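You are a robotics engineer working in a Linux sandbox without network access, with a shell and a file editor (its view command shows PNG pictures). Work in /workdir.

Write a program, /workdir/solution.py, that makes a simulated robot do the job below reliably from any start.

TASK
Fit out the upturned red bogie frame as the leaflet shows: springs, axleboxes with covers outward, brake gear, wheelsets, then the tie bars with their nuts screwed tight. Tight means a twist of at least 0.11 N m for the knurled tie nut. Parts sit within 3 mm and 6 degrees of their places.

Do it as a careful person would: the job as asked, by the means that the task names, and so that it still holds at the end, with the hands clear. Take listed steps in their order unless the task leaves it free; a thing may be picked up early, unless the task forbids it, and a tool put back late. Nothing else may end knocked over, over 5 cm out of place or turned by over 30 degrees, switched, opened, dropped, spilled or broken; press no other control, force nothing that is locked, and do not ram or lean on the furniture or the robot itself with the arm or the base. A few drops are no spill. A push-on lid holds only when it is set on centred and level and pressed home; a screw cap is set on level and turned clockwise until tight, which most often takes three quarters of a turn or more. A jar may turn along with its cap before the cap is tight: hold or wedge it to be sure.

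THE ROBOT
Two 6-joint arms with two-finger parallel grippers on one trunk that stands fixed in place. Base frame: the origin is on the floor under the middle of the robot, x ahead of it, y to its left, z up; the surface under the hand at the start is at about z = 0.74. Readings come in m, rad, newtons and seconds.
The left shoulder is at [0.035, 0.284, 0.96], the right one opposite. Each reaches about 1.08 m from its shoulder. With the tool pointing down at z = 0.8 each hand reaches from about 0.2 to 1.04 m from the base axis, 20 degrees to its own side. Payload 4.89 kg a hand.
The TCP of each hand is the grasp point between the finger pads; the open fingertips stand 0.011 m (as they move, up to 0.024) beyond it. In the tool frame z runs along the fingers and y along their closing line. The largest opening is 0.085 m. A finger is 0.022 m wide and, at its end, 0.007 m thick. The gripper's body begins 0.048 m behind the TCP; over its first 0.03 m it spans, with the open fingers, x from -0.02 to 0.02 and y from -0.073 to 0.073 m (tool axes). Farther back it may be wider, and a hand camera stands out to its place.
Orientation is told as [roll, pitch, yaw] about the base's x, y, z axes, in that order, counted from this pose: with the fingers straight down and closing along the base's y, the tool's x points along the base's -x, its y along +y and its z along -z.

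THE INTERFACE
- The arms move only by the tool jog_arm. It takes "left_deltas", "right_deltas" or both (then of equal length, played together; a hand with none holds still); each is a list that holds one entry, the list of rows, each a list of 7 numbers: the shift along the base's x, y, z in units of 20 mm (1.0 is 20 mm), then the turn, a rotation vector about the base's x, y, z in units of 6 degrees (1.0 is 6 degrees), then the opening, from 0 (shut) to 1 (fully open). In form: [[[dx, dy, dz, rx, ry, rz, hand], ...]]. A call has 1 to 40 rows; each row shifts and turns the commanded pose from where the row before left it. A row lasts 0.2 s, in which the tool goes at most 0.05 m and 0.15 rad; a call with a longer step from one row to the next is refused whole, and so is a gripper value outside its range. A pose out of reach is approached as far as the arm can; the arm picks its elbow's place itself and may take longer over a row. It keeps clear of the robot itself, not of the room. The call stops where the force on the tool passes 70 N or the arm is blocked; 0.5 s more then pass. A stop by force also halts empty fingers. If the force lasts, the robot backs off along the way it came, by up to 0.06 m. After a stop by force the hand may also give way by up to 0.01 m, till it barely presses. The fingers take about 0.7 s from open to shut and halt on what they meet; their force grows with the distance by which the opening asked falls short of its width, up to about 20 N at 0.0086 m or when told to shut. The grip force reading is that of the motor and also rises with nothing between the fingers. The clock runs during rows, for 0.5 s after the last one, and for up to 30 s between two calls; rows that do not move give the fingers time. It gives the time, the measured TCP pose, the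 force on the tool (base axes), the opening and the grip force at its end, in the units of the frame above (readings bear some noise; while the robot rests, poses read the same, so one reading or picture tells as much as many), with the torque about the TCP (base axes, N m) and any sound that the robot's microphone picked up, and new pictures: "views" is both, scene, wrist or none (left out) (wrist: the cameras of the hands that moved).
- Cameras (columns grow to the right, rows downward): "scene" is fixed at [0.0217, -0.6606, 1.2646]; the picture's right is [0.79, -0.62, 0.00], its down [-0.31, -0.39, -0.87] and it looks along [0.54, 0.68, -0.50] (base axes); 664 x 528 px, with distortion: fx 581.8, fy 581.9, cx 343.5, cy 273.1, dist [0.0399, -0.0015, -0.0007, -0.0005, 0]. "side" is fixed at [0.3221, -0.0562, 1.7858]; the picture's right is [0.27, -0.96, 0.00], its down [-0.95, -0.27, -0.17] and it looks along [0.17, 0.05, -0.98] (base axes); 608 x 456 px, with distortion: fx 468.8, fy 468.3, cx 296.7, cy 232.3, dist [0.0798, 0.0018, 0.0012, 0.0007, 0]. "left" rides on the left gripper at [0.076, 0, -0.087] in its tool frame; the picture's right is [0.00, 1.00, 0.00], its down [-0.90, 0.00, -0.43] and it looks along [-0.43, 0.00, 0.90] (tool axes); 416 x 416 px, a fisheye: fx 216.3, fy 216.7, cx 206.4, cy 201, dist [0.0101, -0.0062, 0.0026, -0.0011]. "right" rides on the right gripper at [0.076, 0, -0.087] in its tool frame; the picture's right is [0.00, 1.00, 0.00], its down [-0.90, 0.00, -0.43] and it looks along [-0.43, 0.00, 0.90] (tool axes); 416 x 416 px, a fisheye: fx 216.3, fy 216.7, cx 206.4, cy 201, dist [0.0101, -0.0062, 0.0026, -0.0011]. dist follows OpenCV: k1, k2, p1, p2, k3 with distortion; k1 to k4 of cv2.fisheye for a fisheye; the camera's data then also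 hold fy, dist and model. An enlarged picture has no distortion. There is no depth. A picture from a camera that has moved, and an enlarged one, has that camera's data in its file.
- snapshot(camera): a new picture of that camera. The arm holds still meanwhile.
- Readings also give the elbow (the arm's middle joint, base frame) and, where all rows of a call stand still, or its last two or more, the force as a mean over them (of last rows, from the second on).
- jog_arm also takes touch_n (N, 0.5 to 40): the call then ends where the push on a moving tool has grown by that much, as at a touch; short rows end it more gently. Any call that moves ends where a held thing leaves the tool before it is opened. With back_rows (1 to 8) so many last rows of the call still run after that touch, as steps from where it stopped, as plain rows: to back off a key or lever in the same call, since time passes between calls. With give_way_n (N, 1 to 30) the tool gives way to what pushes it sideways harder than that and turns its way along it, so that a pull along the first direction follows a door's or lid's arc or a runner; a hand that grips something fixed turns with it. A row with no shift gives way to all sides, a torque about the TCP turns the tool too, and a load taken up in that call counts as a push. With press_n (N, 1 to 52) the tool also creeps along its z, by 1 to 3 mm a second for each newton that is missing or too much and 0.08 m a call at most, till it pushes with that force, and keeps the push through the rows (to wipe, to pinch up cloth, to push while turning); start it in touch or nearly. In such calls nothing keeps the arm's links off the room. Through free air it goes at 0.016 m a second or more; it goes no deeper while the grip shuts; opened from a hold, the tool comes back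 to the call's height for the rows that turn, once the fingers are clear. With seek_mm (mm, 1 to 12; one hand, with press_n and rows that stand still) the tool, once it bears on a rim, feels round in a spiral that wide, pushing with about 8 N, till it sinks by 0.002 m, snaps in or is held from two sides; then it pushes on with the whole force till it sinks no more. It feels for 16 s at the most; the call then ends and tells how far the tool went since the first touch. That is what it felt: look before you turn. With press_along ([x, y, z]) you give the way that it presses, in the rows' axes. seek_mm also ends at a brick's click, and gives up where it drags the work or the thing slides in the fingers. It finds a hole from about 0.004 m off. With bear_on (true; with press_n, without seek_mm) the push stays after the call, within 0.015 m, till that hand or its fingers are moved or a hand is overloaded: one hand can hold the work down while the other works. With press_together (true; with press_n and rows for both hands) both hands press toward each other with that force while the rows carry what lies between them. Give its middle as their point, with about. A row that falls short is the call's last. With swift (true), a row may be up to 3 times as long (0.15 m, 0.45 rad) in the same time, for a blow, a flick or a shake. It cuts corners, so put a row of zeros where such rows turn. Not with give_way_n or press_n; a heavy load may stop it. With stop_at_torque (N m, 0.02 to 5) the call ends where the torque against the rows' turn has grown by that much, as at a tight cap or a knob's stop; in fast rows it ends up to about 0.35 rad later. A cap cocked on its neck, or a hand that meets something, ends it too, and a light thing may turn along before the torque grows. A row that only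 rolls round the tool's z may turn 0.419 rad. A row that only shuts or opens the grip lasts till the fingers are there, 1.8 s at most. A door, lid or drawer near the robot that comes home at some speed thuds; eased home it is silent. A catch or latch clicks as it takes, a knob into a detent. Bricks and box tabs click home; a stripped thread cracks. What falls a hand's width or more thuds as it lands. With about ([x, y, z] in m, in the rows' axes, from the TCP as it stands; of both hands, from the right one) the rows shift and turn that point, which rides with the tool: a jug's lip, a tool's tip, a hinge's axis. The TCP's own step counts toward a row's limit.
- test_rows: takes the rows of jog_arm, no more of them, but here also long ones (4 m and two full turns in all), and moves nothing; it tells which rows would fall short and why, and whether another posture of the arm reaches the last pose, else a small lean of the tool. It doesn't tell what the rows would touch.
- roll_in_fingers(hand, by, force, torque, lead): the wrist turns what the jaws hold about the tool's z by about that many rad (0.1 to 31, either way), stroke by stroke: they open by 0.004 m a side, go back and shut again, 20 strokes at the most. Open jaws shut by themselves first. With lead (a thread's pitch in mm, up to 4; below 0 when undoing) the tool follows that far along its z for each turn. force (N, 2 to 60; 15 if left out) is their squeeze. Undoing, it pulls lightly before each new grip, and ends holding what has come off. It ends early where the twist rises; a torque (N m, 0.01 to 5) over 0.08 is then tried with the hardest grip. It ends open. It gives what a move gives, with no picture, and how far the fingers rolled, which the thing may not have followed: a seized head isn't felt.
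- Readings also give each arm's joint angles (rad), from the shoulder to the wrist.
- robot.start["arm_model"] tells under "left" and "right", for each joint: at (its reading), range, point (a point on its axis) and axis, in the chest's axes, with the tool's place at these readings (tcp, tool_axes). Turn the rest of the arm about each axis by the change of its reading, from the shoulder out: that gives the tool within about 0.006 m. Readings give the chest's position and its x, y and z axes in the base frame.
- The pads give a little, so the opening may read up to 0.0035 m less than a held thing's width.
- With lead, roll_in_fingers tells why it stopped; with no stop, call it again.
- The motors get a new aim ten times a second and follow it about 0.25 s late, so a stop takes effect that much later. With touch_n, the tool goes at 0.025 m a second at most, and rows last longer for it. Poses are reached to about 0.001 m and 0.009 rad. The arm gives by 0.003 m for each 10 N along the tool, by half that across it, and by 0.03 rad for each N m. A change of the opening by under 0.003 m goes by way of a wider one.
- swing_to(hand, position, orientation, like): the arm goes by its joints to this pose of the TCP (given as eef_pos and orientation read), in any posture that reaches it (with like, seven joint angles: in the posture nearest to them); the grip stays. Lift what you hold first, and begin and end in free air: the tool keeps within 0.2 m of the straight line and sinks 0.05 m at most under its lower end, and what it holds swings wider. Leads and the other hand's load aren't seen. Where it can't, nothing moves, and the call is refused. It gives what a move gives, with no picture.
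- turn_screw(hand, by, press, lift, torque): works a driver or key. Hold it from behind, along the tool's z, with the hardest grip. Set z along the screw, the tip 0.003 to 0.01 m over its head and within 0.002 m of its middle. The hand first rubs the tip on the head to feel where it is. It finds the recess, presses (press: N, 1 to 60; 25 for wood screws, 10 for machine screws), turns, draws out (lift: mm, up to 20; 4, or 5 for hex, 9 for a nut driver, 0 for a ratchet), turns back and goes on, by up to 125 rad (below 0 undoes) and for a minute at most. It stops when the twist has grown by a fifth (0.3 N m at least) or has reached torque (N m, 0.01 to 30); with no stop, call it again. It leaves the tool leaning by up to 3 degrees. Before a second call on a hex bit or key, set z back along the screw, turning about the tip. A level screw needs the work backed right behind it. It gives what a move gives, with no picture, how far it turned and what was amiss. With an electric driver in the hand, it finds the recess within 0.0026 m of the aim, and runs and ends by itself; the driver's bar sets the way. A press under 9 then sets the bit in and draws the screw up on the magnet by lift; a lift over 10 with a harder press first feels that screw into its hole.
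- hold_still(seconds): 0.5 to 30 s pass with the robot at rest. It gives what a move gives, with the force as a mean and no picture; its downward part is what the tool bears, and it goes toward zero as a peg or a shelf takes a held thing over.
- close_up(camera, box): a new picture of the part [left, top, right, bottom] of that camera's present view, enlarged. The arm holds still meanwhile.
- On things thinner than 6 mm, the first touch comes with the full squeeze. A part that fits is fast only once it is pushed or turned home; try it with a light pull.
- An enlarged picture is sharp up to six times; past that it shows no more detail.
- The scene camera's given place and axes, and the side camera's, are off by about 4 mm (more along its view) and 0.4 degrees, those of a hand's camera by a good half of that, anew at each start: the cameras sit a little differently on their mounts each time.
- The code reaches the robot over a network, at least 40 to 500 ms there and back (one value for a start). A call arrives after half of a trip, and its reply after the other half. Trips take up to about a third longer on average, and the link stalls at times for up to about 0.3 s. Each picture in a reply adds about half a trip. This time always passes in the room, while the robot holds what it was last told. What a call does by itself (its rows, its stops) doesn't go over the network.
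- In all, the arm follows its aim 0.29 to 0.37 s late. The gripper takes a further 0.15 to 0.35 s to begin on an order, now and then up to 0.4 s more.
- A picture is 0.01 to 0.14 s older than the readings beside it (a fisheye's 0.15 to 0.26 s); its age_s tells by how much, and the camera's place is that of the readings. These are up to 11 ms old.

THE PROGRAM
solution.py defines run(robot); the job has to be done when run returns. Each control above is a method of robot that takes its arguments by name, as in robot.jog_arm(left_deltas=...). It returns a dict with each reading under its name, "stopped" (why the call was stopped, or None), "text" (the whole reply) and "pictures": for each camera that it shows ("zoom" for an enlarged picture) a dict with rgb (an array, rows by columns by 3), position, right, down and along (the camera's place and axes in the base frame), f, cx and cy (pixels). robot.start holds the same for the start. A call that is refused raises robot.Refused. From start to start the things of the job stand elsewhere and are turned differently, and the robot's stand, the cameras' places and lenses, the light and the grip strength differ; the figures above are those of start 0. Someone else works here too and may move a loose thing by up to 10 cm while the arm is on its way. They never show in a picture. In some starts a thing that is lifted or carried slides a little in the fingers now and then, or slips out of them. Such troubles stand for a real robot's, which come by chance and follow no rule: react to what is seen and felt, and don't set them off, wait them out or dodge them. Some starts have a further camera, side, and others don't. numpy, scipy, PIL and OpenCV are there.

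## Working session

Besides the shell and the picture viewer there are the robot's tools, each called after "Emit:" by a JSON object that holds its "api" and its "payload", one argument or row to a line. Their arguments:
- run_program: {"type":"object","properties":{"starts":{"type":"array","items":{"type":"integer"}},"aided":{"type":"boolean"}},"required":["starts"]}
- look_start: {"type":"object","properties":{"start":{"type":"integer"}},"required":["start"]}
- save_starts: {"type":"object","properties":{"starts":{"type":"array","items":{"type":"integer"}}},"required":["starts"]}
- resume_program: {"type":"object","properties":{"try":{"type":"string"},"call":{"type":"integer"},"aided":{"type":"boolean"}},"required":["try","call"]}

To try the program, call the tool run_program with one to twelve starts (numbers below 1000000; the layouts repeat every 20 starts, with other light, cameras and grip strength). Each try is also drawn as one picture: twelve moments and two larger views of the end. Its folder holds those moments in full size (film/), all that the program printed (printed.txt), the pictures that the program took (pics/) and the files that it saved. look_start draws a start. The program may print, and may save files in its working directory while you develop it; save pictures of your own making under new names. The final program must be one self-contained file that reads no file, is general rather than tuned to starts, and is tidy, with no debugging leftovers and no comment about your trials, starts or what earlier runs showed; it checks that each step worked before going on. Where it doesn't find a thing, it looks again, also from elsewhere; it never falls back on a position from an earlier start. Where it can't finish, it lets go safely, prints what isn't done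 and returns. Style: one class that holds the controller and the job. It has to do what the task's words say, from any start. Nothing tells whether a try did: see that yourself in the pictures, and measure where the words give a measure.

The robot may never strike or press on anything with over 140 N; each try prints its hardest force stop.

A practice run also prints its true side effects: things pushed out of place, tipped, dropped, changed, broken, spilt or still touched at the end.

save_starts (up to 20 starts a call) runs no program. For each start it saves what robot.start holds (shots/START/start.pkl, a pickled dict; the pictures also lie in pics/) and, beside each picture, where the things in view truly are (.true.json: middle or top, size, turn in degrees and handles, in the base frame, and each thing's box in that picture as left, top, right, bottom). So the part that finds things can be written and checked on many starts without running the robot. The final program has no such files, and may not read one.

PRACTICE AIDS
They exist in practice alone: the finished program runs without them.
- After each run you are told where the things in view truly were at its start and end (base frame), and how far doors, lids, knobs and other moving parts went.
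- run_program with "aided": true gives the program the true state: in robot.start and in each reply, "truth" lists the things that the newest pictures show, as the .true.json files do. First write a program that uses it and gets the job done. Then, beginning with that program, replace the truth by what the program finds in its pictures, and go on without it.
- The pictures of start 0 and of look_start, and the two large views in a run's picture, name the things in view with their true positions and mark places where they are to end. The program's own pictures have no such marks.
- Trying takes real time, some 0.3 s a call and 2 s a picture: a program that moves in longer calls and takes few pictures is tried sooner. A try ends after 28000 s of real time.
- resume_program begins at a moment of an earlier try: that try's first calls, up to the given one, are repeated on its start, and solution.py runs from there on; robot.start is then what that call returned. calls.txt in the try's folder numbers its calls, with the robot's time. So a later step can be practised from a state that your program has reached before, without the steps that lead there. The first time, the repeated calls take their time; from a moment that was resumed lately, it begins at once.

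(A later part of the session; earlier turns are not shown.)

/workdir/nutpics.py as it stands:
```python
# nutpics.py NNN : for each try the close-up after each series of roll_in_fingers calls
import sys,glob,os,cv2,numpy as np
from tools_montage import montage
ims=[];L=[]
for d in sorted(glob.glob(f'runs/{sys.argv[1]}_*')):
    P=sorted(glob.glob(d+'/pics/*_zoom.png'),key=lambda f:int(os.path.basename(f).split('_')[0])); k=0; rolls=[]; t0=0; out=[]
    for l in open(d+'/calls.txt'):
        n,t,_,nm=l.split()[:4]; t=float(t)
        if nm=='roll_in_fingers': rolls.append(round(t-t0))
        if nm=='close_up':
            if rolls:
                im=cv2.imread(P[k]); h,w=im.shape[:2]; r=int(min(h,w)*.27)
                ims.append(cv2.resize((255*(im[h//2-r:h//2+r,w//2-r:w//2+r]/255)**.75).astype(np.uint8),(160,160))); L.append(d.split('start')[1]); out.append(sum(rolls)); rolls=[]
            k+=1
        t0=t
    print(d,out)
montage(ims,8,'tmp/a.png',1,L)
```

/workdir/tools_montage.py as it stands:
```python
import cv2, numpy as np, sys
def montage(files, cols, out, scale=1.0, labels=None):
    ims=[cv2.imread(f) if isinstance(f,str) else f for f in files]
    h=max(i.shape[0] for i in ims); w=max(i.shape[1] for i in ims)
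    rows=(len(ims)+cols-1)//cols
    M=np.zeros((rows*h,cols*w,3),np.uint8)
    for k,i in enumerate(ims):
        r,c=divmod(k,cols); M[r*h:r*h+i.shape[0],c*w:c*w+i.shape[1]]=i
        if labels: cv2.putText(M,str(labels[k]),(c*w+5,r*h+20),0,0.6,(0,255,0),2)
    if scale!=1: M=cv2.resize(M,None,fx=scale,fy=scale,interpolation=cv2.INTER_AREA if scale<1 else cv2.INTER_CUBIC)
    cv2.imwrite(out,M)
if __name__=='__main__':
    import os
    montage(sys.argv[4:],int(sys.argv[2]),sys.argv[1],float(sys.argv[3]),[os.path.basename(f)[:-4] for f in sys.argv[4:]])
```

View /workdir/tmp/a.png

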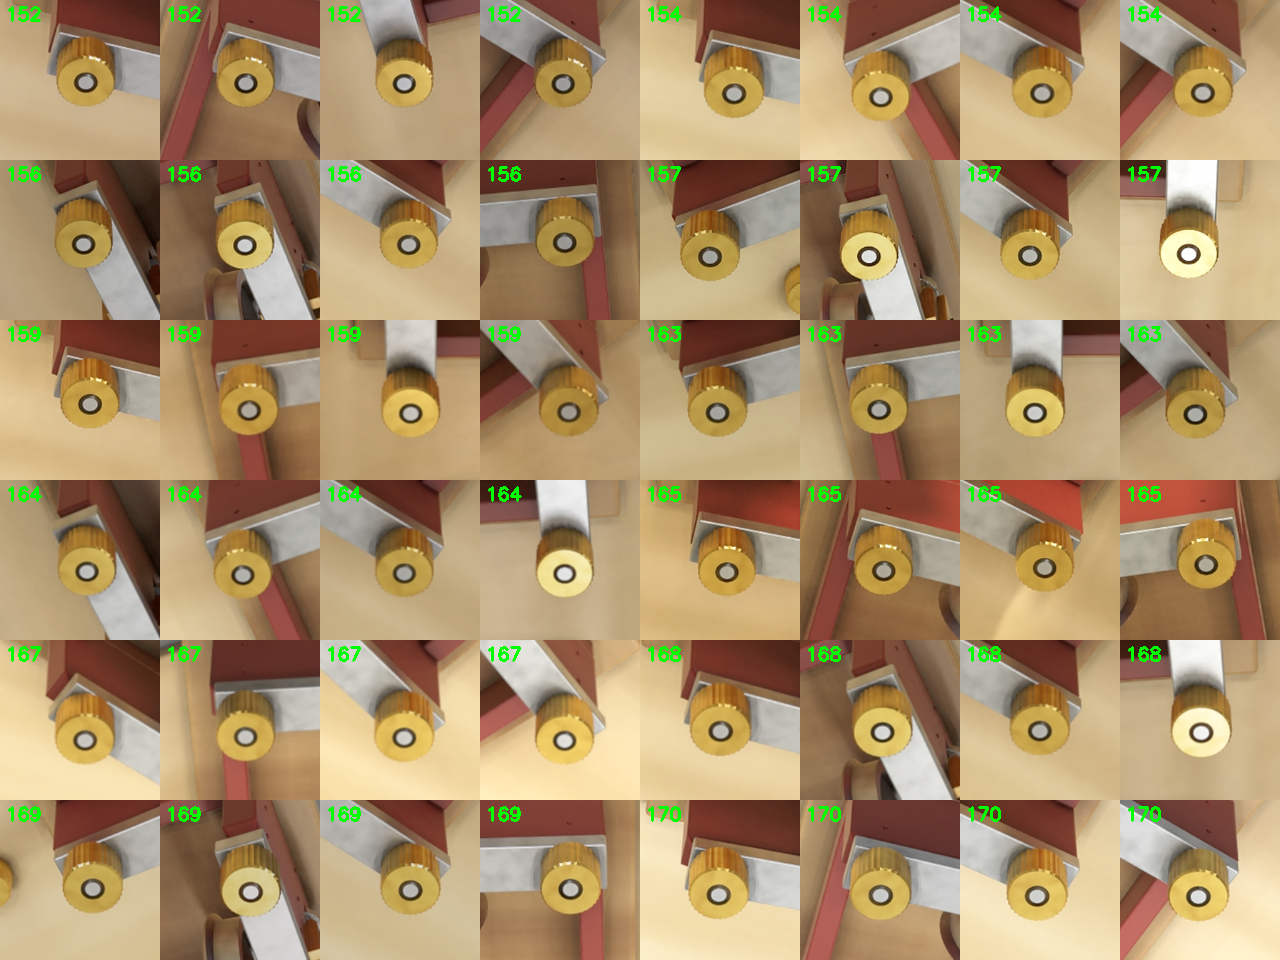

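View /workdir/runs/024_start156/film.png

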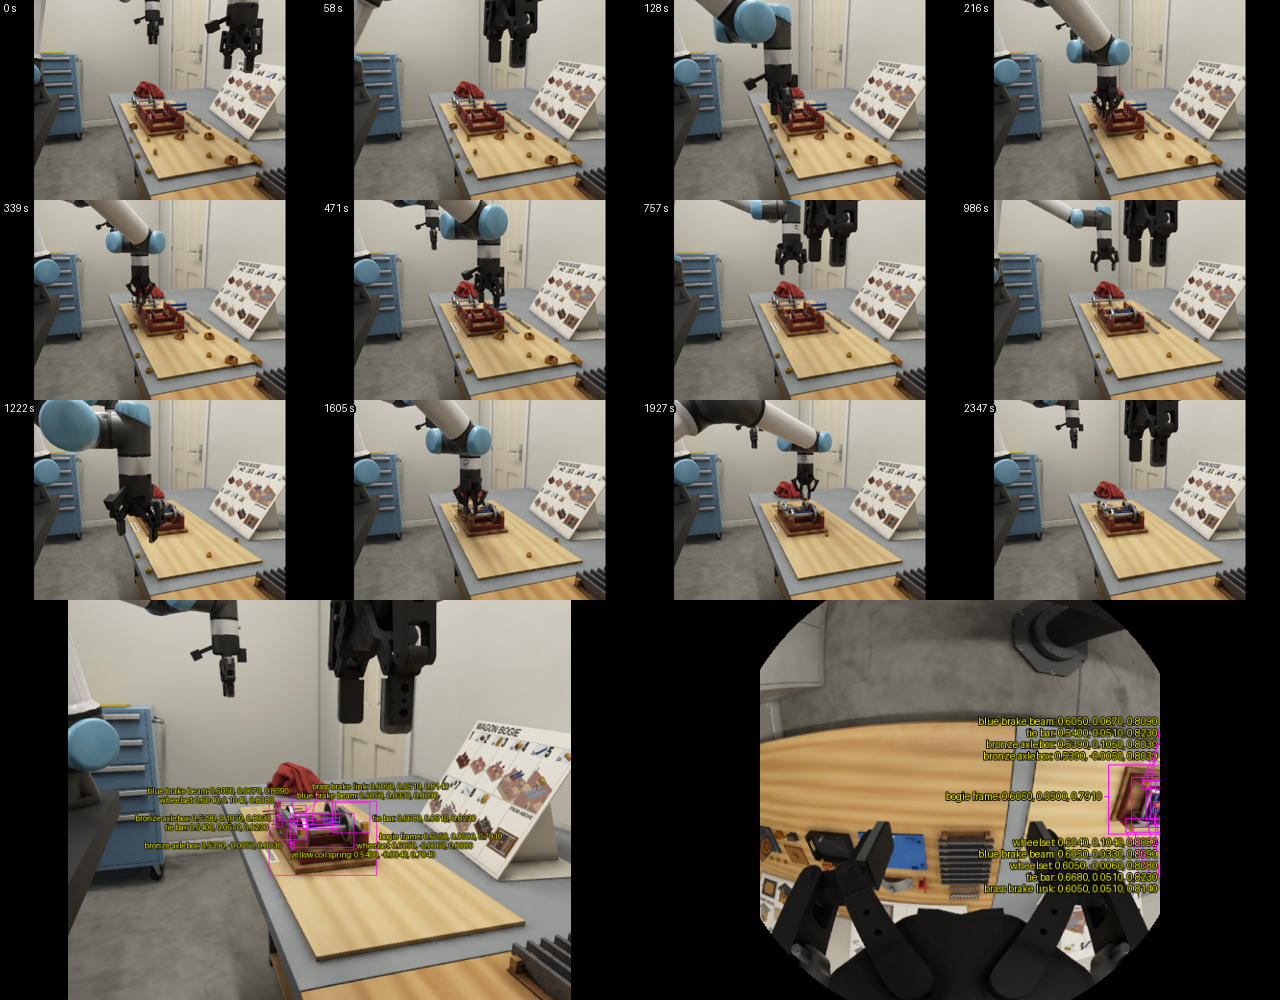

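Emit:
{"api": "run_program", "payload": {
  "starts": [4171,5273,6375,7478,8580,9681,10782,11886,12990,13094,14196,15203]
}}

```text
start 4171: the program ran to its end; ended at 2314 s after 874 calls; force stops 0; side effects: none; picture: runs/025_start4171/film.png
truly, at the start (base frame, m): bogie frame middle [0.505, 0.1, 0.791], turned -90.0 degrees; yellow coil spring middle [0.432, -0.32, 0.746], turned 177.0 degrees; bronze axlebox middle [0.394, -0.12, 0.759], turned -66.0 degrees; yellow coil spring middle [0.654, -0.249, 0.758], turned 179.0 degrees; bronze axlebox middle [0.681, -0.092, 0.759], turned 67.0 degrees; yellow coil spring middle [0.59, -0.189, 0.758], turned -68.0 degrees; bronze axlebox middle [0.543, -0.189, 0.759], turned -77.0 degrees; yellow coil spring middle [0.669, -0.284, 0.758], turned -29.0 degrees; bronze axlebox middle [0.71, -0.19, 0.759], turned 45.0 degrees; wheelset middle [0.5, 0.414, 0.78], turned -90.0 degrees; tie bar middle [0.73, 0.178, 0.748], turned 87.0 degrees; blue brake beam middle [0.614, 0.355, 0.761], turned 0.0 degrees; wheelset middle [0.5, 0.314, 0.78], turned -90.0 degrees; tie bar middle [0.638, 0.129, 0.757], turned 76.0 degrees; blue brake beam middle [0.666, 0.44, 0.761], turned -15.0 degrees; brass brake link middle [0.373, -0.198, 0.751], turned 161.0 degrees
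truly, at the end (base frame, m): bogie frame middle [0.505, 0.1, 0.791], turned -90.0 degrees; yellow coil spring middle [0.569, 0.154, 0.784], turned -20.0 degrees; bronze axlebox middle [0.571, 0.044, 0.803], turned 90.0 degrees; yellow coil spring middle [0.57, 0.045, 0.784], turned 114.0 degrees; bronze axlebox middle [0.44, 0.045, 0.803], turned -90.0 degrees; yellow coil spring middle [0.441, 0.045, 0.784], turned 20.0 degrees; bronze axlebox middle [0.571, 0.155, 0.803], turned 90.0 degrees; yellow coil spring middle [0.44, 0.155, 0.784], turned 58.0 degrees; bronze axlebox middle [0.44, 0.155, 0.803], turned -90.0 degrees; wheelset middle [0.505, 0.154, 0.808], turned -90.0 degrees; tie bar middle [0.441, 0.101, 0.823], turned 90.0 degrees; blue brake beam middle [0.505, 0.082, 0.809], turned -90.0 degrees; wheelset middle [0.506, 0.044, 0.808], turned -90.0 degrees; tie bar middle [0.569, 0.1, 0.823], turned 90.0 degrees; blue brake beam middle [0.505, 0.117, 0.809], turned 90.0 degrees; brass brake link middle [0.506, 0.1, 0.814], turned 90.0 degrees
Trying again: the spring is no longer where it was.
Trying again: the brake link can't be gripped where it lies.

start 5273: the program ran to its end; ended at 2337 s after 879 calls; force stops 0; side effects: none; picture: runs/025_start5273/film.png
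truly, at the start (base frame, m): bogie frame middle [0.626, 0.043, 0.791], turned 87.0 degrees; yellow coil spring middle [0.55, -0.199, 0.758], turned 130.0 degrees; bronze axlebox middle [0.634, -0.332, 0.759], turned 11.0 degrees; yellow coil spring middle [0.586, -0.282, 0.758], turned 97.0 degrees; bronze axlebox middle [0.559, -0.369, 0.75], turned -33.0 degrees; yellow coil spring middle [0.527, -0.31, 0.749], turned 107.0 degrees; bronze axlebox middle [0.716, -0.231, 0.759], turned 14.0 degrees; yellow coil spring middle [0.724, -0.31, 0.758], turned -111.0 degrees; bronze axlebox middle [0.521, -0.132, 0.754], turned -117.0 degrees; wheelset middle [0.65, 0.364, 0.78], turned -90.0 degrees; tie bar middle [0.792, 0.05, 0.757], turned -90.0 degrees; blue brake beam middle [0.826, 0.235, 0.761], turned -99.0 degrees; wheelset middle [0.65, 0.264, 0.78], turned -90.0 degrees; tie bar middle [0.904, 0.003, 0.748], turned 91.0 degrees; blue brake beam middle [0.821, 0.332, 0.761], turned -27.0 degrees; brass brake link middle [0.872, -0.297, 0.752], turned -138.0 degrees
truly, at the end (base frame, m): bogie frame middle [0.626, 0.043, 0.791], turned 87.0 degrees; yellow coil spring middle [0.559, -0.007, 0.784], turned -160.0 degrees; bronze axlebox middle [0.694, 0.095, 0.803], turned 87.0 degrees; yellow coil spring middle [0.692, 0.095, 0.784], turned 17.0 degrees; bronze axlebox middle [0.564, 0.102, 0.803], turned -93.0 degrees; yellow coil spring middle [0.564, 0.102, 0.784], turned -163.0 degrees; bronze axlebox middle [0.557, -0.008, 0.803], turned -93.0 degrees; yellow coil spring middle [0.686, -0.014, 0.784], turned -26.0 degrees; bronze axlebox middle [0.689, -0.015, 0.803], turned 87.0 degrees; wheelset middle [0.628, 0.098, 0.808], turned -93.0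 degrees; tie bar middle [0.689, 0.041, 0.823], turned -93.0 degrees; blue brake beam middle [0.625, 0.027, 0.809], turned -93.0 degrees; wheelset middle [0.623, -0.012, 0.808], turned -93.0 degrees; tie bar middle [0.561, 0.047, 0.823], turned 87.0 degrees; blue brake beam middle [0.627, 0.061, 0.809], turned 87.0 degrees; brass brake link middle [0.625, 0.043, 0.814], turned -93.0 degrees
Trying again: the nut didn't come tight.

start 6375: the program ran to its end; ended at 2519 s after 901 calls; force stops 0; side effects: none; picture: runs/025_start6375/film.png
truly, at the start (base frame, m): bogie frame middle [0.555, 0.05, 0.791], turned -90.0 degrees; yellow coil spring middle [0.655, -0.381, 0.749], turned 33.0 degrees; bronze axlebox middle [0.445, -0.223, 0.759], turned -67.0 degrees; yellow coil spring middle [0.788, -0.297, 0.746], turned -93.0 degrees; bronze axlebox middle [0.706, -0.261, 0.759], turned -104.0 degrees; yellow coil spring middle [0.702, -0.33, 0.758], turned -149.0 degrees; bronze axlebox middle [0.574, -0.384, 0.75], turned -117.0 degrees; yellow coil spring middle [0.409, -0.081, 0.749], turned -84.0 degrees; bronze axlebox middle [0.447, -0.376, 0.751], turned -163.0 degrees; wheelset middle [0.55, 0.364, 0.78], turned -90.0 degrees; tie bar middle [0.692, 0.05, 0.757], turned -90.0 degrees; blue brake beam middle [0.427, 0.205, 0.759], turned -16.0 degrees; wheelset middle [0.55, 0.264, 0.78], turned -90.0 degrees; tie bar middle [0.738, 0.05, 0.757], turned -90.0 degrees; blue brake beam middle [0.715, 0.384, 0.761], turned 157.0 degrees; brass brake link middle [0.446, -0.301, 0.754], turned -28.0 degrees
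truly, at the end (base frame, m): bogie frame middle [0.555, 0.05, 0.791], turned -90.0 degrees; yellow coil spring middle [0.619, 0.104, 0.784], turned 39.0 degrees; bronze axlebox middle [0.621, -0.005, 0.803], turned 90.0 degrees; yellow coil spring middle [0.49, 0.105, 0.784], turned 156.0 degrees; bronze axlebox middle [0.49, -0.005, 0.803], turned -90.0 degrees; yellow coil spring middle [0.619, -0.006, 0.784], turned 133.0 degrees; bronze axlebox middle [0.621, 0.105, 0.803], turned 90.0 degrees; yellow coil spring middle [0.491, -0.005, 0.784], turned -12.0 degrees; bronze axlebox middle [0.489, 0.105, 0.803], turned -90.0 degrees; wheelset middle [0.555, 0.105, 0.808], turned -90.0 degrees; tie bar middle [0.62, 0.05, 0.823], turned -90.0 degrees; blue brake beam middle [0.556, 0.033, 0.809], turned -90.0 degrees; wheelset middle [0.555, -0.005, 0.808], turned -90.0 degrees; tie bar middle [0.49, 0.05, 0.823], turned -90.0 degrees; blue brake beam middle [0.555, 0.067, 0.809], turned 90.0 degrees; brass brake link middle [0.555, 0.049, 0.814], turned -90.0 degrees
Trying again: the axlebox slipped out.
Trying again: the nut is no longer where it was.
Trying again: the nut didn't come tight.

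start 7478: the program ran to its end; ended at 2055 s after 820 calls; force stops 0; side effects: none; picture: runs/025_start7478/film.png
truly, at the start (base frame, m): bogie frame middle [0.655, 0.05, 0.791], turned -90.0 degrees; yellow coil spring middle [0.847, -0.362, 0.749], turned 36.0 degrees; bronze axlebox middle [0.757, -0.19, 0.759], turned -136.0 degrees; yellow coil spring middle [0.838, -0.221, 0.758], turned 55.0 degrees; bronze axlebox middle [0.519, -0.122, 0.755], turned -170.0 degrees; yellow coil spring middle [0.523, -0.346, 0.749], turned 173.0 degrees; bronze axlebox middle [0.78, -0.368, 0.75], turned -153.0 degrees; yellow coil spring middle [0.539, -0.059, 0.758], turned 130.0 degrees; bronze axlebox middle [0.813, -0.275, 0.759], turned -106.0 degrees; wheelset middle [0.65, 0.364, 0.78], turned -90.0 degrees; tie bar middle [0.792, 0.05, 0.757], turned -90.0 degrees; blue brake beam middle [0.622, 0.451, 0.761], turned 110.0 degrees; wheelset middle [0.65, 0.264, 0.78], turned -90.0 degrees; tie bar middle [0.878, -0.027, 0.748], turned 88.0 degrees; blue brake beam middle [0.789, 0.242, 0.761], turned -33.0 degrees; brass brake link middle [0.885, 0.126, 0.75], turned -36.0 degrees
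truly, at the end (base frame, m): bogie frame middle [0.655, 0.05, 0.791], turned -90.0 degrees; yellow coil spring middle [0.718, -0.005, 0.784], turned 24.0 degrees; bronze axlebox middle [0.589, -0.005, 0.803], turned -90.0 degrees; yellow coil spring middle [0.591, 0.105, 0.784], turned -24.0 degrees; bronze axlebox middle [0.721, -0.005, 0.803], turned 90.0 degrees; yellow coil spring middle [0.719, 0.106, 0.784], turned -99.0 degrees; bronze axlebox middle [0.589, 0.105, 0.803], turned -90.0 degrees; yellow coil spring middle [0.591, -0.005, 0.784], turned -160.0 degrees; bronze axlebox middle [0.721, 0.105, 0.803], turned 90.0 degrees; wheelset middle [0.655, 0.104, 0.808], turned -90.0 degrees; tie bar middle [0.719, 0.051, 0.823], turned -90.0 degrees; blue brake beam middle [0.655, 0.068, 0.809], turned 90.0 degrees; wheelset middle [0.655, -0.005, 0.808], turned -90.0 degrees; tie bar middle [0.591, 0.051, 0.823], turned 90.0 degrees; blue brake beam middle [0.655, 0.033, 0.809], turned -90.0 degrees; brass brake link middle [0.655, 0.051, 0.814], turned -90.0 degrees
Trying again: the axlebox is no longer where it was.
Trying again: the nut didn't come tight.

start 8580: the program ran to its end; ended at 2024 s after 762 calls; force stops 0; side effects: none; picture: runs/025_start8580/film.png
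truly, at the start (base frame, m): bogie frame middle [0.505, 0.0, 0.791], turned -90.0 degrees; yellow coil spring middle [0.554, -0.337, 0.758], turned 161.0 degrees; bronze axlebox middle [0.746, -0.249, 0.75], turned 103.0 degrees; yellow coil spring middle [0.762, -0.003, 0.749], turned 3.0 degrees; bronze axlebox middle [0.71, -0.154, 0.759], turned 162.0 degrees; yellow coil spring middle [0.524, -0.246, 0.758], turned 13.0 degrees; bronze axlebox middle [0.643, -0.161, 0.759], turned 37.0 degrees; yellow coil spring middle [0.552, -0.388, 0.758], turned 41.0 degrees; bronze axlebox middle [0.495, -0.319, 0.759], turned 58.0 degrees; wheelset middle [0.5, 0.314, 0.78], turned -90.0 degrees; tie bar middle [0.642, 0.0, 0.757], turned -90.0 degrees; blue brake beam middle [0.677, 0.186, 0.761], turned -69.0 degrees; wheelset middle [0.5, 0.214, 0.78], turned -90.0 degrees; tie bar middle [0.688, 0.0, 0.757], turned -90.0 degrees; blue brake beam middle [0.7, 0.308, 0.761], turned 141.0 degrees; brass brake link middle [0.39, -0.266, 0.754], turned 27.0 degrees
truly, at the end (base frame, m): bogie frame middle [0.505, 0.0, 0.791], turned -90.0 degrees; yellow coil spring middle [0.568, 0.055, 0.784], turned 69.0 degrees; bronze axlebox middle [0.439, 0.055, 0.803], turned -90.0 degrees; yellow coil spring middle [0.442, 0.055, 0.784], turned 65.0 degrees; bronze axlebox middle [0.44, -0.056, 0.803], turned -90.0 degrees; yellow coil spring middle [0.441, -0.055, 0.784], turned -70.0 degrees; bronze axlebox middle [0.571, -0.055, 0.803], turned 90.0 degrees; yellow coil spring middle [0.569, -0.054, 0.784], turned -36.0 degrees; bronze axlebox middle [0.571, 0.055, 0.803], turned 90.0 degrees; wheelset middle [0.507, 0.054, 0.808], turned -90.0 degrees; tie bar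 middle [0.57, 0.0, 0.823], turned -90.0 degrees; blue brake beam middle [0.506, -0.017, 0.809], turned -90.0 degrees; wheelset middle [0.506, -0.056, 0.808], turned -90.0 degrees; tie bar middle [0.441, 0.0, 0.823], turned -90.0 degrees; blue brake beam middle [0.506, 0.017, 0.809], turned 90.0 degrees; brass brake link middle [0.506, 0.0, 0.814], turned 90.0 degrees
Trying again: the axlebox slipped out.
Trying again: the brake beam slipped out.

start 9681: the program ran to its end; ended at 2026 s after 811 calls; force stops 0; side effects: none; picture: runs/025_start9681/film.png
truly, at the start (base frame, m): bogie frame middle [0.563, 0.121, 0.791], turned -84.0 degrees; yellow coil spring middle [0.583, -0.205, 0.758], turned -23.0 degrees; bronze axlebox middle [0.552, -0.293, 0.759], turned -45.0 degrees; yellow coil spring middle [0.713, -0.093, 0.758], turned -105.0 degrees; bronze axlebox middle [0.738, -0.265, 0.759], turned 20.0 degrees; yellow coil spring middle [0.437, -0.34, 0.749], turned 127.0 degrees; bronze axlebox middle [0.475, -0.153, 0.759], turned -33.0 degrees; yellow coil spring middle [0.615, -0.27, 0.758], turned 132.0 degrees; bronze axlebox middle [0.472, -0.297, 0.759], turned -6.0 degrees; wheelset middle [0.55, 0.414, 0.78], turned -90.0 degrees; tie bar middle [0.692, 0.1, 0.757], turned -90.0 degrees; blue brake beam middle [0.764, 0.249, 0.761], turned 33.0 degrees; wheelset middle [0.55, 0.314, 0.78], turned -90.0 degrees; tie bar middle [0.783, -0.017, 0.754], turned 99.0 degrees; blue brake beam middle [0.742, 0.427, 0.761], turned -92.0 degrees; brass brake link middle [0.745, -0.219, 0.754], turned 162.0 degrees
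truly, at the end (base frame, m): bogie frame middle [0.563, 0.121, 0.791], turned -84.0 degrees; yellow coil spring middle [0.505, 0.06, 0.784], turned 64.0 degrees; bronze axlebox middle [0.493, 0.168, 0.803], turned -84.0 degrees; yellow coil spring middle [0.633, 0.073, 0.784], turned -17.0 degrees; bronze axlebox middle [0.503, 0.059, 0.803], turned -84.0 degrees; yellow coil spring middle [0.621, 0.182, 0.784], turned 117.0 degrees; bronze axlebox middle [0.635, 0.073, 0.803], turned 96.0 degrees; yellow coil spring middle [0.493, 0.17, 0.784], turned -136.0 degrees; bronze axlebox middle [0.622, 0.182, 0.803], turned 96.0 degrees; wheelset middle [0.558, 0.175, 0.808], turned -84.0 degrees; tie bar middle [0.627, 0.129, 0.823], turned -84.0 degrees; blue brake beam middle [0.565, 0.103, 0.809], turned -84.0 degrees; wheelset middle [0.57, 0.066, 0.808], turned -84.0 degrees; tie bar middle [0.5, 0.115, 0.823], turned 96.0 degrees; blue brake beam middle [0.561, 0.138, 0.809], turned 96.0 degrees; brass brake link middle [0.563, 0.121, 0.814], turned 96.0 degrees
Trying again: the spring is no longer where it was.

start 10782: the program ran to its end; ended at 1955 s after 787 calls; force stops 0; side effects: none; picture: runs/025_start10782/film.png
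truly, at the start (base frame, m): bogie frame middle [0.655, -0.05, 0.791], turned -90.0 degrees; yellow coil spring middle [0.834, -0.293, 0.758], turned 11.0 degrees; bronze axlebox middle [0.837, -0.145, 0.759], turned -19.0 degrees; yellow coil spring middle [0.699, -0.423, 0.758], turned 113.0 degrees; bronze axlebox middle [0.802, -0.47, 0.75], turned -180.0 degrees; yellow coil spring middle [0.856, -0.234, 0.758], turned 19.0 degrees; bronze axlebox middle [0.68, -0.387, 0.759], turned -6.0 degrees; yellow coil spring middle [0.59, -0.258, 0.758], turned -167.0 degrees; bronze axlebox middle [0.772, -0.023, 0.759], turned 161.0 degrees; wheelset middle [0.65, 0.264, 0.78], turned -90.0 degrees; tie bar middle [0.851, 0.035, 0.757], turned 90.0 degrees; blue brake beam middle [0.704, 0.357, 0.76], turned -63.0 degrees; wheelset middle [0.65, 0.164, 0.78], turned -90.0 degrees; tie bar middle [0.541, -0.147, 0.757], turned -93.0 degrees; blue brake beam middle [0.794, 0.063, 0.761], turned -157.0 degrees; brass brake link middle [0.63, -0.235, 0.754], turned -60.0 degrees
truly, at the end (base frame, m): bogie frame middle [0.655, -0.05, 0.791], turned -90.0 degrees; yellow coil spring middle [0.591, 0.005, 0.784], turned 102.0 degrees; bronze axlebox middle [0.59, -0.105, 0.803], turned -90.0 degrees; yellow coil spring middle [0.719, -0.106, 0.784], turned 65.0 degrees; bronze axlebox middle [0.589, 0.005, 0.803], turned -90.0 degrees; yellow coil spring middle [0.719, 0.004, 0.784], turned 114.0 degrees; bronze axlebox middle [0.72, 0.005, 0.803], turned 90.0 degrees; yellow coil spring middle [0.591, -0.105, 0.784], turned 110.0 degrees; bronze axlebox middle [0.721, -0.105, 0.803], turned 90.0 degrees; wheelset middle [0.654, 0.005, 0.808], turned -90.0 degrees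; tie bar middle [0.719, -0.049, 0.823], turned 90.0 degrees; blue brake beam middle [0.655, -0.033, 0.809], turned 90.0 degrees; wheelset middle [0.654, -0.105, 0.808], turned -90.0 degrees; tie bar middle [0.59, -0.05, 0.823], turned -90.0 degrees; blue brake beam middle [0.655, -0.067, 0.809], turned -90.0 degrees; brass brake link middle [0.655, -0.051, 0.814], turned -90.0 degrees
Trying again: the spring is no longer where it was.

start 11886: the program ran to its end; ended at 3156 s after 1195 calls; force stops 0; side effects: none; picture: runs/025_start11886/film.png
truly, at the start (base frame, m): bogie frame middle [0.555, -0.05, 0.791], turned -90.0 degrees; yellow coil spring middle [0.418, -0.26, 0.749], turned -157.0 degrees; bronze axlebox middle [0.745, -0.37, 0.759], turned -129.0 degrees; yellow coil spring middle [0.446, 0.034, 0.758], turned -87.0 degrees; bronze axlebox middle [0.648, -0.419, 0.759], turned 139.0 degrees; yellow coil spring middle [0.416, -0.009, 0.749], turned -128.0 degrees; bronze axlebox middle [0.671, -0.353, 0.759], turned 178.0 degrees; yellow coil spring middle [0.42, -0.388, 0.749], turned 116.0 degrees; bronze axlebox middle [0.588, -0.26, 0.759], turned -77.0 degrees; wheelset middle [0.55, 0.264, 0.78], turned -90.0 degrees; tie bar middle [0.673, -0.017, 0.757], turned -93.0 degrees; blue brake beam middle [0.65, 0.24, 0.761], turned -173.0 degrees; wheelset middle [0.55, 0.164, 0.78], turned -90.0 degrees; tie bar middle [0.726, -0.082, 0.757], turned 88.0 degrees; blue brake beam middle [0.725, 0.233, 0.761], turned 17.0 degrees; brass brake link middle [0.678, -0.178, 0.754], turned -54.0 degrees
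truly, at the end (base frame, m): bogie frame middle [0.555, -0.05, 0.791], turned -90.0 degrees; yellow coil spring middle [0.492, 0.005, 0.784], turned -67.0 degrees; bronze axlebox middle [0.49, 0.005, 0.803], turned -90.0 degrees; yellow coil spring middle [0.492, -0.106, 0.784], turned -155.0 degrees; bronze axlebox middle [0.621, 0.005, 0.803], turned 90.0 degrees; yellow coil spring middle [0.62, 0.005, 0.784], turned -40.0 degrees; bronze axlebox middle [0.49, -0.105, 0.803], turned -90.0 degrees; yellow coil spring middle [0.62, -0.106, 0.784], turned 34.0 degrees; bronze axlebox middle [0.621, -0.105, 0.803], turned 90.0 degrees; wheelset middle [0.556, 0.004, 0.808], turned -90.0 degrees; tie bar middle [0.619, -0.049, 0.823], turned -90.0 degrees; blue brake beam middle [0.555, -0.068, 0.809], turned -91.0 degrees; wheelset middle [0.556, -0.105, 0.808], turned -90.0 degrees; tie bar middle [0.492, -0.051, 0.823], turned 90.0 degrees; blue brake beam middle [0.556, -0.034, 0.809], turned 90.0 degrees; brass brake link middle [0.555, -0.051, 0.814], turned -90.0 degrees
Trying again: the nut slipped out.
Trying again: the nut didn't come tight.
Trying again: the nut didn't come tight.
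Trying again: the nut slipped out.
Trying again: the nut didn't come tight.

start 12990: the program ran to its end; ended at 2253 s after 870 calls; force stops 0; side effects: none; picture: runs/025_start12990/film.png
truly, at the start (base frame, m): bogie frame middle [0.622, -0.021, 0.791], turned -88.0 degrees; yellow coil spring middle [0.621, -0.432, 0.749], turned 85.0 degrees; bronze axlebox middle [0.652, -0.331, 0.759], turned 59.0 degrees; yellow coil spring middle [0.554, -0.218, 0.758], turned -59.0 degrees; bronze axlebox middle [0.834, -0.166, 0.759], turned -158.0 degrees; yellow coil spring middle [0.86, -0.373, 0.758], turned 2.0 degrees; bronze axlebox middle [0.863, -0.264, 0.759], turned 105.0 degrees; yellow coil spring middle [0.738, -0.321, 0.758], turned -172.0 degrees; bronze axlebox middle [0.776, -0.425, 0.751], turned -24.0 degrees; wheelset middle [0.65, 0.314, 0.78], turned -90.0 degrees; tie bar middle [0.792, 0.0, 0.757], turned -90.0 degrees; blue brake beam middle [0.894, 0.096, 0.748], turned 7.0 degrees; wheelset middle [0.65, 0.214, 0.78], turned -90.0 degrees; tie bar middle [0.838, 0.0, 0.757], turned -90.0 degrees; blue brake beam middle [0.706, 0.405, 0.761], turned -42.0 degrees; brass brake link middle [0.587, -0.389, 0.754], turned -40.0 degrees
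truly, at the end (base frame, m): bogie frame middle [0.622, -0.021, 0.791], turned -88.0 degrees; yellow coil spring middle [0.688, -0.075, 0.784], turned 52.0 degrees; bronze axlebox middle [0.558, -0.078, 0.803], turned -88.0 degrees; yellow coil spring middle [0.56, -0.079, 0.784], turned -153.0 degrees; bronze axlebox middle [0.69, -0.074, 0.803], turned 92.0 degrees; yellow coil spring middle [0.557, 0.032, 0.784], turned -77.0 degrees; bronze axlebox middle [0.686, 0.036, 0.803], turned 92.0 degrees; yellow coil spring middle [0.685, 0.035, 0.784], turned -82.0 degrees; bronze axlebox middle [0.556, 0.032, 0.803], turned -88.0 degrees; wheelset middle [0.62, 0.033, 0.808], turned -88.0 degrees; tie bar middle [0.685, -0.019, 0.823], turned -88.0 degrees; blue brake beam middle [0.622, -0.004, 0.809], turned 92.0 degrees; wheelset middle [0.623, -0.076, 0.808], turned -88.0 degrees; tie bar middle [0.558, -0.022, 0.823], turned -88.0 degrees; blue brake beam middle [0.622, -0.039, 0.809], turned -89.0 degrees; brass brake link middle [0.622, -0.022, 0.814], turned -89.0 degrees
Trying again: the spring is no longer where it was.
Trying again: the fingers didn't shut squarely on the brake beam.
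Trying again: the tie bar slipped out.

start 13094: the program ran to its end; ended at 2405 s after 856 calls; force stops 0; side effects: none; picture: runs/025_start13094/film.png
truly, at the start (base frame, m): bogie frame middle [0.605, 0.0, 0.791], turned -90.0 degrees; yellow coil spring middle [0.499, 0.102, 0.758], turned 72.0 degrees; bronze axlebox middle [0.467, -0.27, 0.75], turned -87.0 degrees; yellow coil spring middle [0.712, -0.131, 0.758], turned 66.0 degrees; bronze axlebox middle [0.574, -0.423, 0.75], turned -168.0 degrees; yellow coil spring middle [0.732, -0.377, 0.758], turned -106.0 degrees; bronze axlebox middle [0.662, -0.264, 0.759], turned 119.0 degrees; yellow coil spring middle [0.508, -0.358, 0.758], turned -57.0 degrees; bronze axlebox middle [0.663, -0.349, 0.759], turned -65.0 degrees; wheelset middle [0.6, 0.314, 0.78], turned -90.0 degrees; tie bar middle [0.742, 0.0, 0.757], turned -90.0 degrees; blue brake beam middle [0.597, 0.396, 0.761], turned -121.0 degrees; wheelset middle [0.6, 0.214, 0.78], turned -90.0 degrees; tie bar middle [0.788, 0.0, 0.757], turned -90.0 degrees; blue brake beam middle [0.805, 0.216, 0.761], turned -29.0 degrees; brass brake link middle [0.59, -0.298, 0.754], turned -52.0 degrees
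truly, at the end (base frame, m): bogie frame middle [0.605, 0.0, 0.791], turned -90.0 degrees; yellow coil spring middle [0.668, 0.055, 0.784], turned 7.0 degrees; bronze axlebox middle [0.67, -0.055, 0.803], turned 90.0 degrees; yellow coil spring middle [0.54, -0.055, 0.784], turned 156.0 degrees; bronze axlebox middle [0.539, 0.054, 0.803], turned -90.0 degrees; yellow coil spring middle [0.669, -0.055, 0.784], turned 172.0 degrees; bronze axlebox middle [0.539, -0.055, 0.803], turned -90.0 degrees; yellow coil spring middle [0.541, 0.054, 0.784], turned -137.0 degrees; bronze axlebox middle [0.67, 0.055, 0.803], turned 90.0 degrees; wheelset middle [0.605, 0.054, 0.808], turned -90.0 degrees; tie bar middle [0.668, 0.001, 0.823], turned -90.0 degrees; blue brake beam middle [0.605, 0.017, 0.809], turned 90.0 degrees; wheelset middle [0.604, -0.055, 0.808], turned -90.0 degrees; tie bar middle [0.54, 0.001, 0.823], turned -90.0 degrees; blue brake beam middle [0.605, -0.018, 0.809], turned -90.0 degrees; brass brake link middle [0.606, 0.0, 0.814], turned -90.0 degrees
Trying again: the axlebox slipped out.

start 14196: the program ran to its end; ended at 1947 s after 753 calls; force stops 0; side effects: none; picture: runs/025_start14196/film.png
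truly, at the start (base frame, m): bogie frame middle [0.605, 0.05, 0.791], turned -90.0 degrees; yellow coil spring middle [0.459, -0.084, 0.749], turned 162.0 degrees; bronze axlebox middle [0.632, -0.126, 0.759], turned 125.0 degrees; yellow coil spring middle [0.829, -0.242, 0.749], turned 32.0 degrees; bronze axlebox middle [0.49, 0.031, 0.759], turned 117.0 degrees; yellow coil spring middle [0.518, -0.114, 0.758], turned 155.0 degrees; bronze axlebox middle [0.713, -0.337, 0.759], turned 127.0 degrees; yellow coil spring middle [0.514, -0.218, 0.758], turned 48.0 degrees; bronze axlebox middle [0.738, -0.157, 0.759], turned 168.0 degrees; wheelset middle [0.6, 0.364, 0.78], turned -90.0 degrees; tie bar middle [0.718, 0.015, 0.757], turned -90.0 degrees; blue brake beam middle [0.757, 0.216, 0.761], turned -79.0 degrees; wheelset middle [0.6, 0.264, 0.78], turned -90.0 degrees; tie bar middle [0.788, 0.05, 0.757], turned -90.0 degrees; blue brake beam middle [0.79, 0.31, 0.761], turned 83.0 degrees; brass brake link middle [0.792, -0.348, 0.754], turned -100.0 degrees
truly, at the end (base frame, m): bogie frame middle [0.605, 0.05, 0.791], turned -90.0 degrees; yellow coil spring middle [0.669, 0.106, 0.784], turned -130.0 degrees; bronze axlebox middle [0.54, -0.004, 0.803], turned -90.0 degrees; yellow coil spring middle [0.669, -0.005, 0.784], turned 113.0 degrees; bronze axlebox middle [0.671, -0.005, 0.803], turned 90.0 degrees; yellow coil spring middle [0.541, -0.004, 0.784], turned -159.0 degrees; bronze axlebox middle [0.539, 0.105, 0.803], turned -90.0 degrees; yellow coil spring middle [0.541, 0.106, 0.784], turned 136.0 degrees; bronze axlebox middle [0.671, 0.106, 0.803], turned 90.0 degrees; wheelset middle [0.605, 0.105, 0.808], turned -90.0 degrees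; tie bar middle [0.669, 0.05, 0.823], turned -90.0 degrees; blue brake beam middle [0.605, 0.033, 0.809], turned -90.0 degrees; wheelset middle [0.605, -0.005, 0.808], turned -90.0 degrees; tie bar middle [0.541, 0.051, 0.823], turned -90.0 degrees; blue brake beam middle [0.606, 0.068, 0.809], turned 90.0 degrees; brass brake link middle [0.605, 0.051, 0.814], turned -90.0 degrees
Trying again: the nut slipped out.

start 15203: the program ran to its end; ended at 1822 s after 723 calls; force stops 0; side effects: none; picture: runs/025_start15203/film.png
truly, at the start (base frame, m): bogie frame middle [0.455, 0.1, 0.791], turned -90.0 degrees; yellow coil spring middle [0.346, -0.138, 0.758], turned 66.0 degrees; bronze axlebox middle [0.429, -0.181, 0.759], turned 103.0 degrees; yellow coil spring middle [0.496, -0.284, 0.758], turned 131.0 degrees; bronze axlebox middle [0.674, -0.064, 0.756], turned -20.0 degrees; yellow coil spring middle [0.554, -0.298, 0.758], turned 26.0 degrees; bronze axlebox middle [0.448, -0.131, 0.759], turned 148.0 degrees; yellow coil spring middle [0.575, -0.058, 0.758], turned -34.0 degrees; bronze axlebox middle [0.37, -0.267, 0.759], turned -108.0 degrees; wheelset middle [0.45, 0.414, 0.78], turned -90.0 degrees; tie bar middle [0.592, 0.1, 0.757], turned -90.0 degrees; blue brake beam middle [0.573, 0.453, 0.761], turned -177.0 degrees; wheelset middle [0.45, 0.314, 0.78], turned -90.0 degrees; tie bar middle [0.638, 0.1, 0.757], turned -90.0 degrees; blue brake beam middle [0.635, 0.383, 0.761], turned 167.0 degrees; brass brake link middle [0.572, -0.247, 0.754], turned 171.0 degrees
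truly, at the end (base frame, m): bogie frame middle [0.455, 0.1, 0.791], turned -90.0 degrees; yellow coil spring middle [0.518, 0.155, 0.784], turned 127.0 degrees; bronze axlebox middle [0.52, 0.155, 0.803], turned 90.0 degrees; yellow coil spring middle [0.518, 0.045, 0.784], turned -150.0 degrees; bronze axlebox middle [0.39, 0.045, 0.803], turned -90.0 degrees; yellow coil spring middle [0.39, 0.155, 0.784], turned 112.0 degrees; bronze axlebox middle [0.521, 0.045, 0.803], turned 90.0 degrees; yellow coil spring middle [0.391, 0.044, 0.784], turned 24.0 degrees; bronze axlebox middle [0.389, 0.155, 0.803], turned -90.0 degrees; wheelset middle [0.455, 0.154, 0.808], turned -90.0 degrees; tie bar middle [0.519, 0.1, 0.823], turned -90.0 degrees; blue brake beam middle [0.455, 0.082, 0.809], turned -90.0 degrees; wheelset middle [0.455, 0.044, 0.808], turned -90.0 degrees; tie bar middle [0.391, 0.101, 0.823], turned -90.0 degrees; blue brake beam middle [0.455, 0.117, 0.809], turned 90.0 degrees; brass brake link middle [0.456, 0.099, 0.814], turned 90.0 degrees
```

```bash
cd /workdir && python nutpics.py 025; cat runs/02[45]_*/printed.txt | sort | uniq -c; echo tries with slips: $(grep -l "slipped" runs/02[45]_*/printed.txt | wc -l); echo tight: $(grep -l "come tight" runs/02[45]_*/printed.txt | wc -l)
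```

```text
runs/025_start10782 [159, 159, 157, 158]
runs/025_start11886 [163, 162, 65, 164, 65, 128, 163]
runs/025_start12990 [163, 161, 161, 164]
runs/025_start13094 [165, 164, 165, 164]
runs/025_start14196 [162, 163, 161, 163]
runs/025_start15203 [156, 159, 157, 157]
runs/025_start4171 [159, 160, 161, 162]
runs/025_start5273 [164, 163, 66, 164, 163]
runs/025_start6375 [161, 162, 64, 161, 164]
runs/025_start7478 [156, 159, 158, 63, 160]
runs/025_start8580 [159, 161, 157, 160]
runs/025_start9681 [162, 163, 163, 161]
      3 Trying again: the axlebox is no longer where it was.
      7 Trying again: the axlebox slipped out.
      1 Trying again: the brake beam is no longer where it was.
      2 Trying again: the brake beam slipped out.
      1 Trying again: the brake link can't be gripped where it lies.
      1 Trying again: the brake link slipped out.
      2 Trying again: the fingers didn't shut squarely on the brake beam.
      6 Trying again: the nut didn't come tight.
      1 Trying again: the nut is no longer where it was.
      4 Trying again: the nut slipped out.
      5 Trying again: the spring is no longer where it was.
      2 Trying again: the tie bar slipped out.
tries with slips: 9
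tight: 4
```

View /workdir/tmp/a.png

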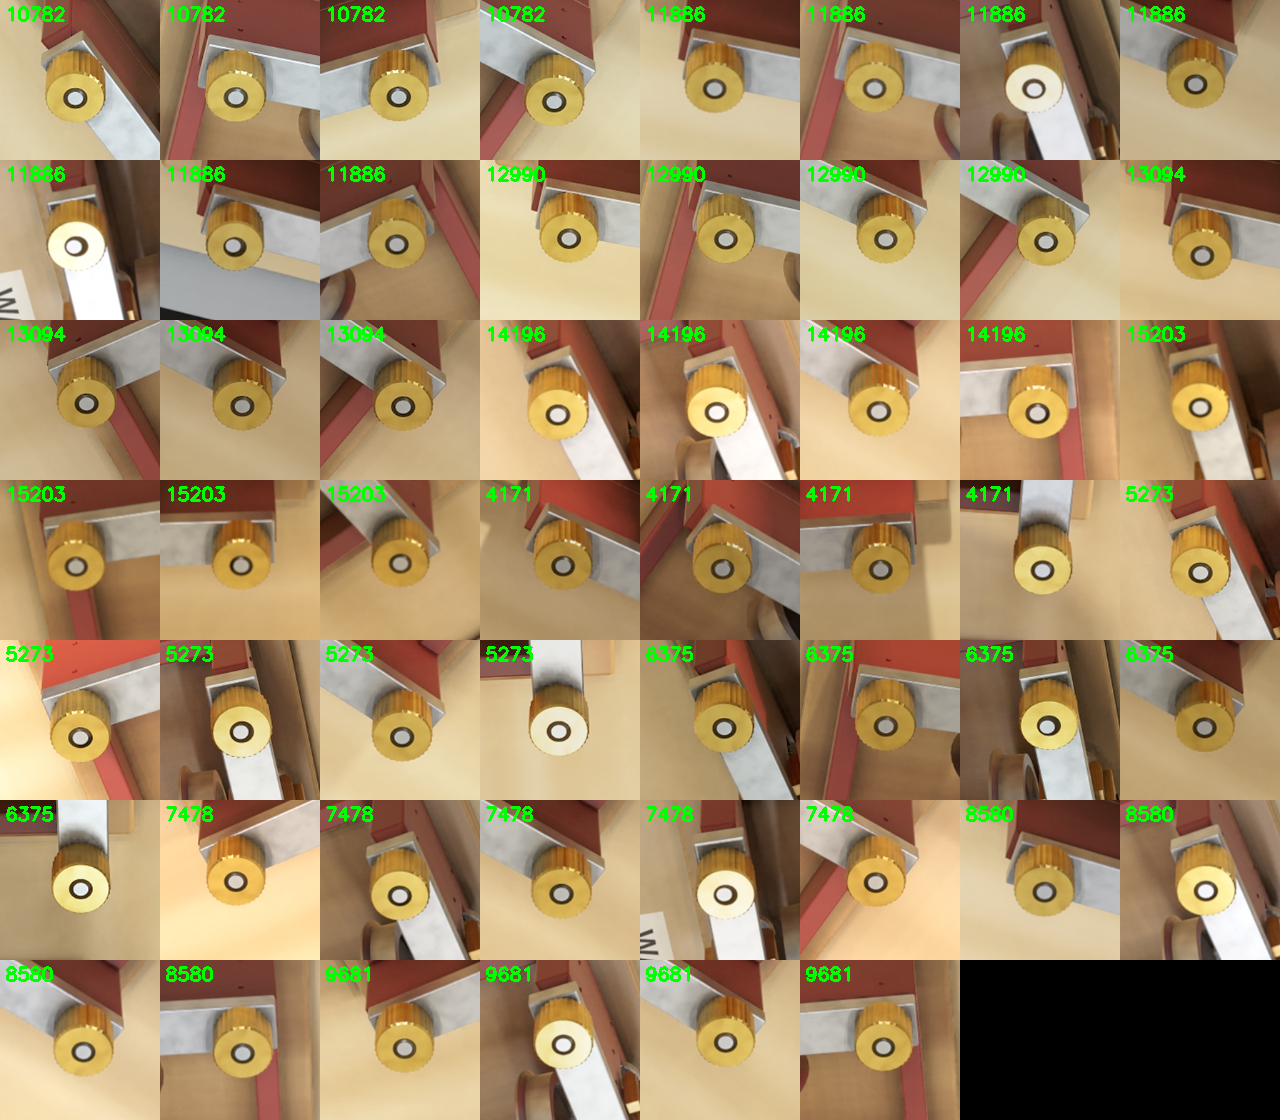

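```bash
cd /workdir && cat src/*.py | cmp - solution.py && echo same; grep -n "open(\|imwrite\|pickle\|truth\|print(\|^import\|^from\|^class \|TODO\|debug" solution.py; sed -n 1,30p solution.py; grep -n "#" solution.py | grep -v -- "-----" | cut -c1-170; grep -n "NUT_TORQUE" solution.py
```

```text
same
7:import contextlib
8:import functools
9:import itertools
10:from types import SimpleNamespace as Record
12:import cv2
13:import numpy as np
14:from scipy.spatial import ConvexHull
15:from scipy.spatial.transform import Rotation
686:class BogieFitter:
1314:                print(f"Trying again: {trouble}.")
1331:            print(f"Stopped: {trouble}. Not fitted:", ", ".join(f"{n} x {name}" for name, n in left.items() if n))
"""Fits out the wagon bogie: springs, axleboxes, brake gear, wheelsets, tie bars and nuts.

Each thing has a solid model. Its pose comes from matching the model's edges to the pictures of the hand cameras,
and the same solids keep the hand clear of its surroundings. Poses are 4 x 4 matrices in metres; models are
written in millimetres.
"""
import contextlib
import functools
import itertools
from types import SimpleNamespace as Record

import cv2
import numpy as np
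from scipy.spatial import ConvexHull
from scipy.spatial.transform import Rotation

MM = 1e-3
X, Y, Z = np.eye(3)
SIGNS = list(itertools.product((-1, 1), repeat=2))
AROUND = np.array([X, Y, -X, -Y])
QUARTER = np.pi / 2


# ---------------------------------------------------------------------------------------------------- poses

def unit(v):
    return v / (np.linalg.norm(v, axis=-1, keepdims=True) + 1e-12)


def mm(*values):
592:NUT_TORQUE = 0.15
1245:            stopped = self.read(self.robot.roll_in_fingers(hand=arm.name, by=31, lead=1, torque=NUT_TORQUE))["stopped"]
```

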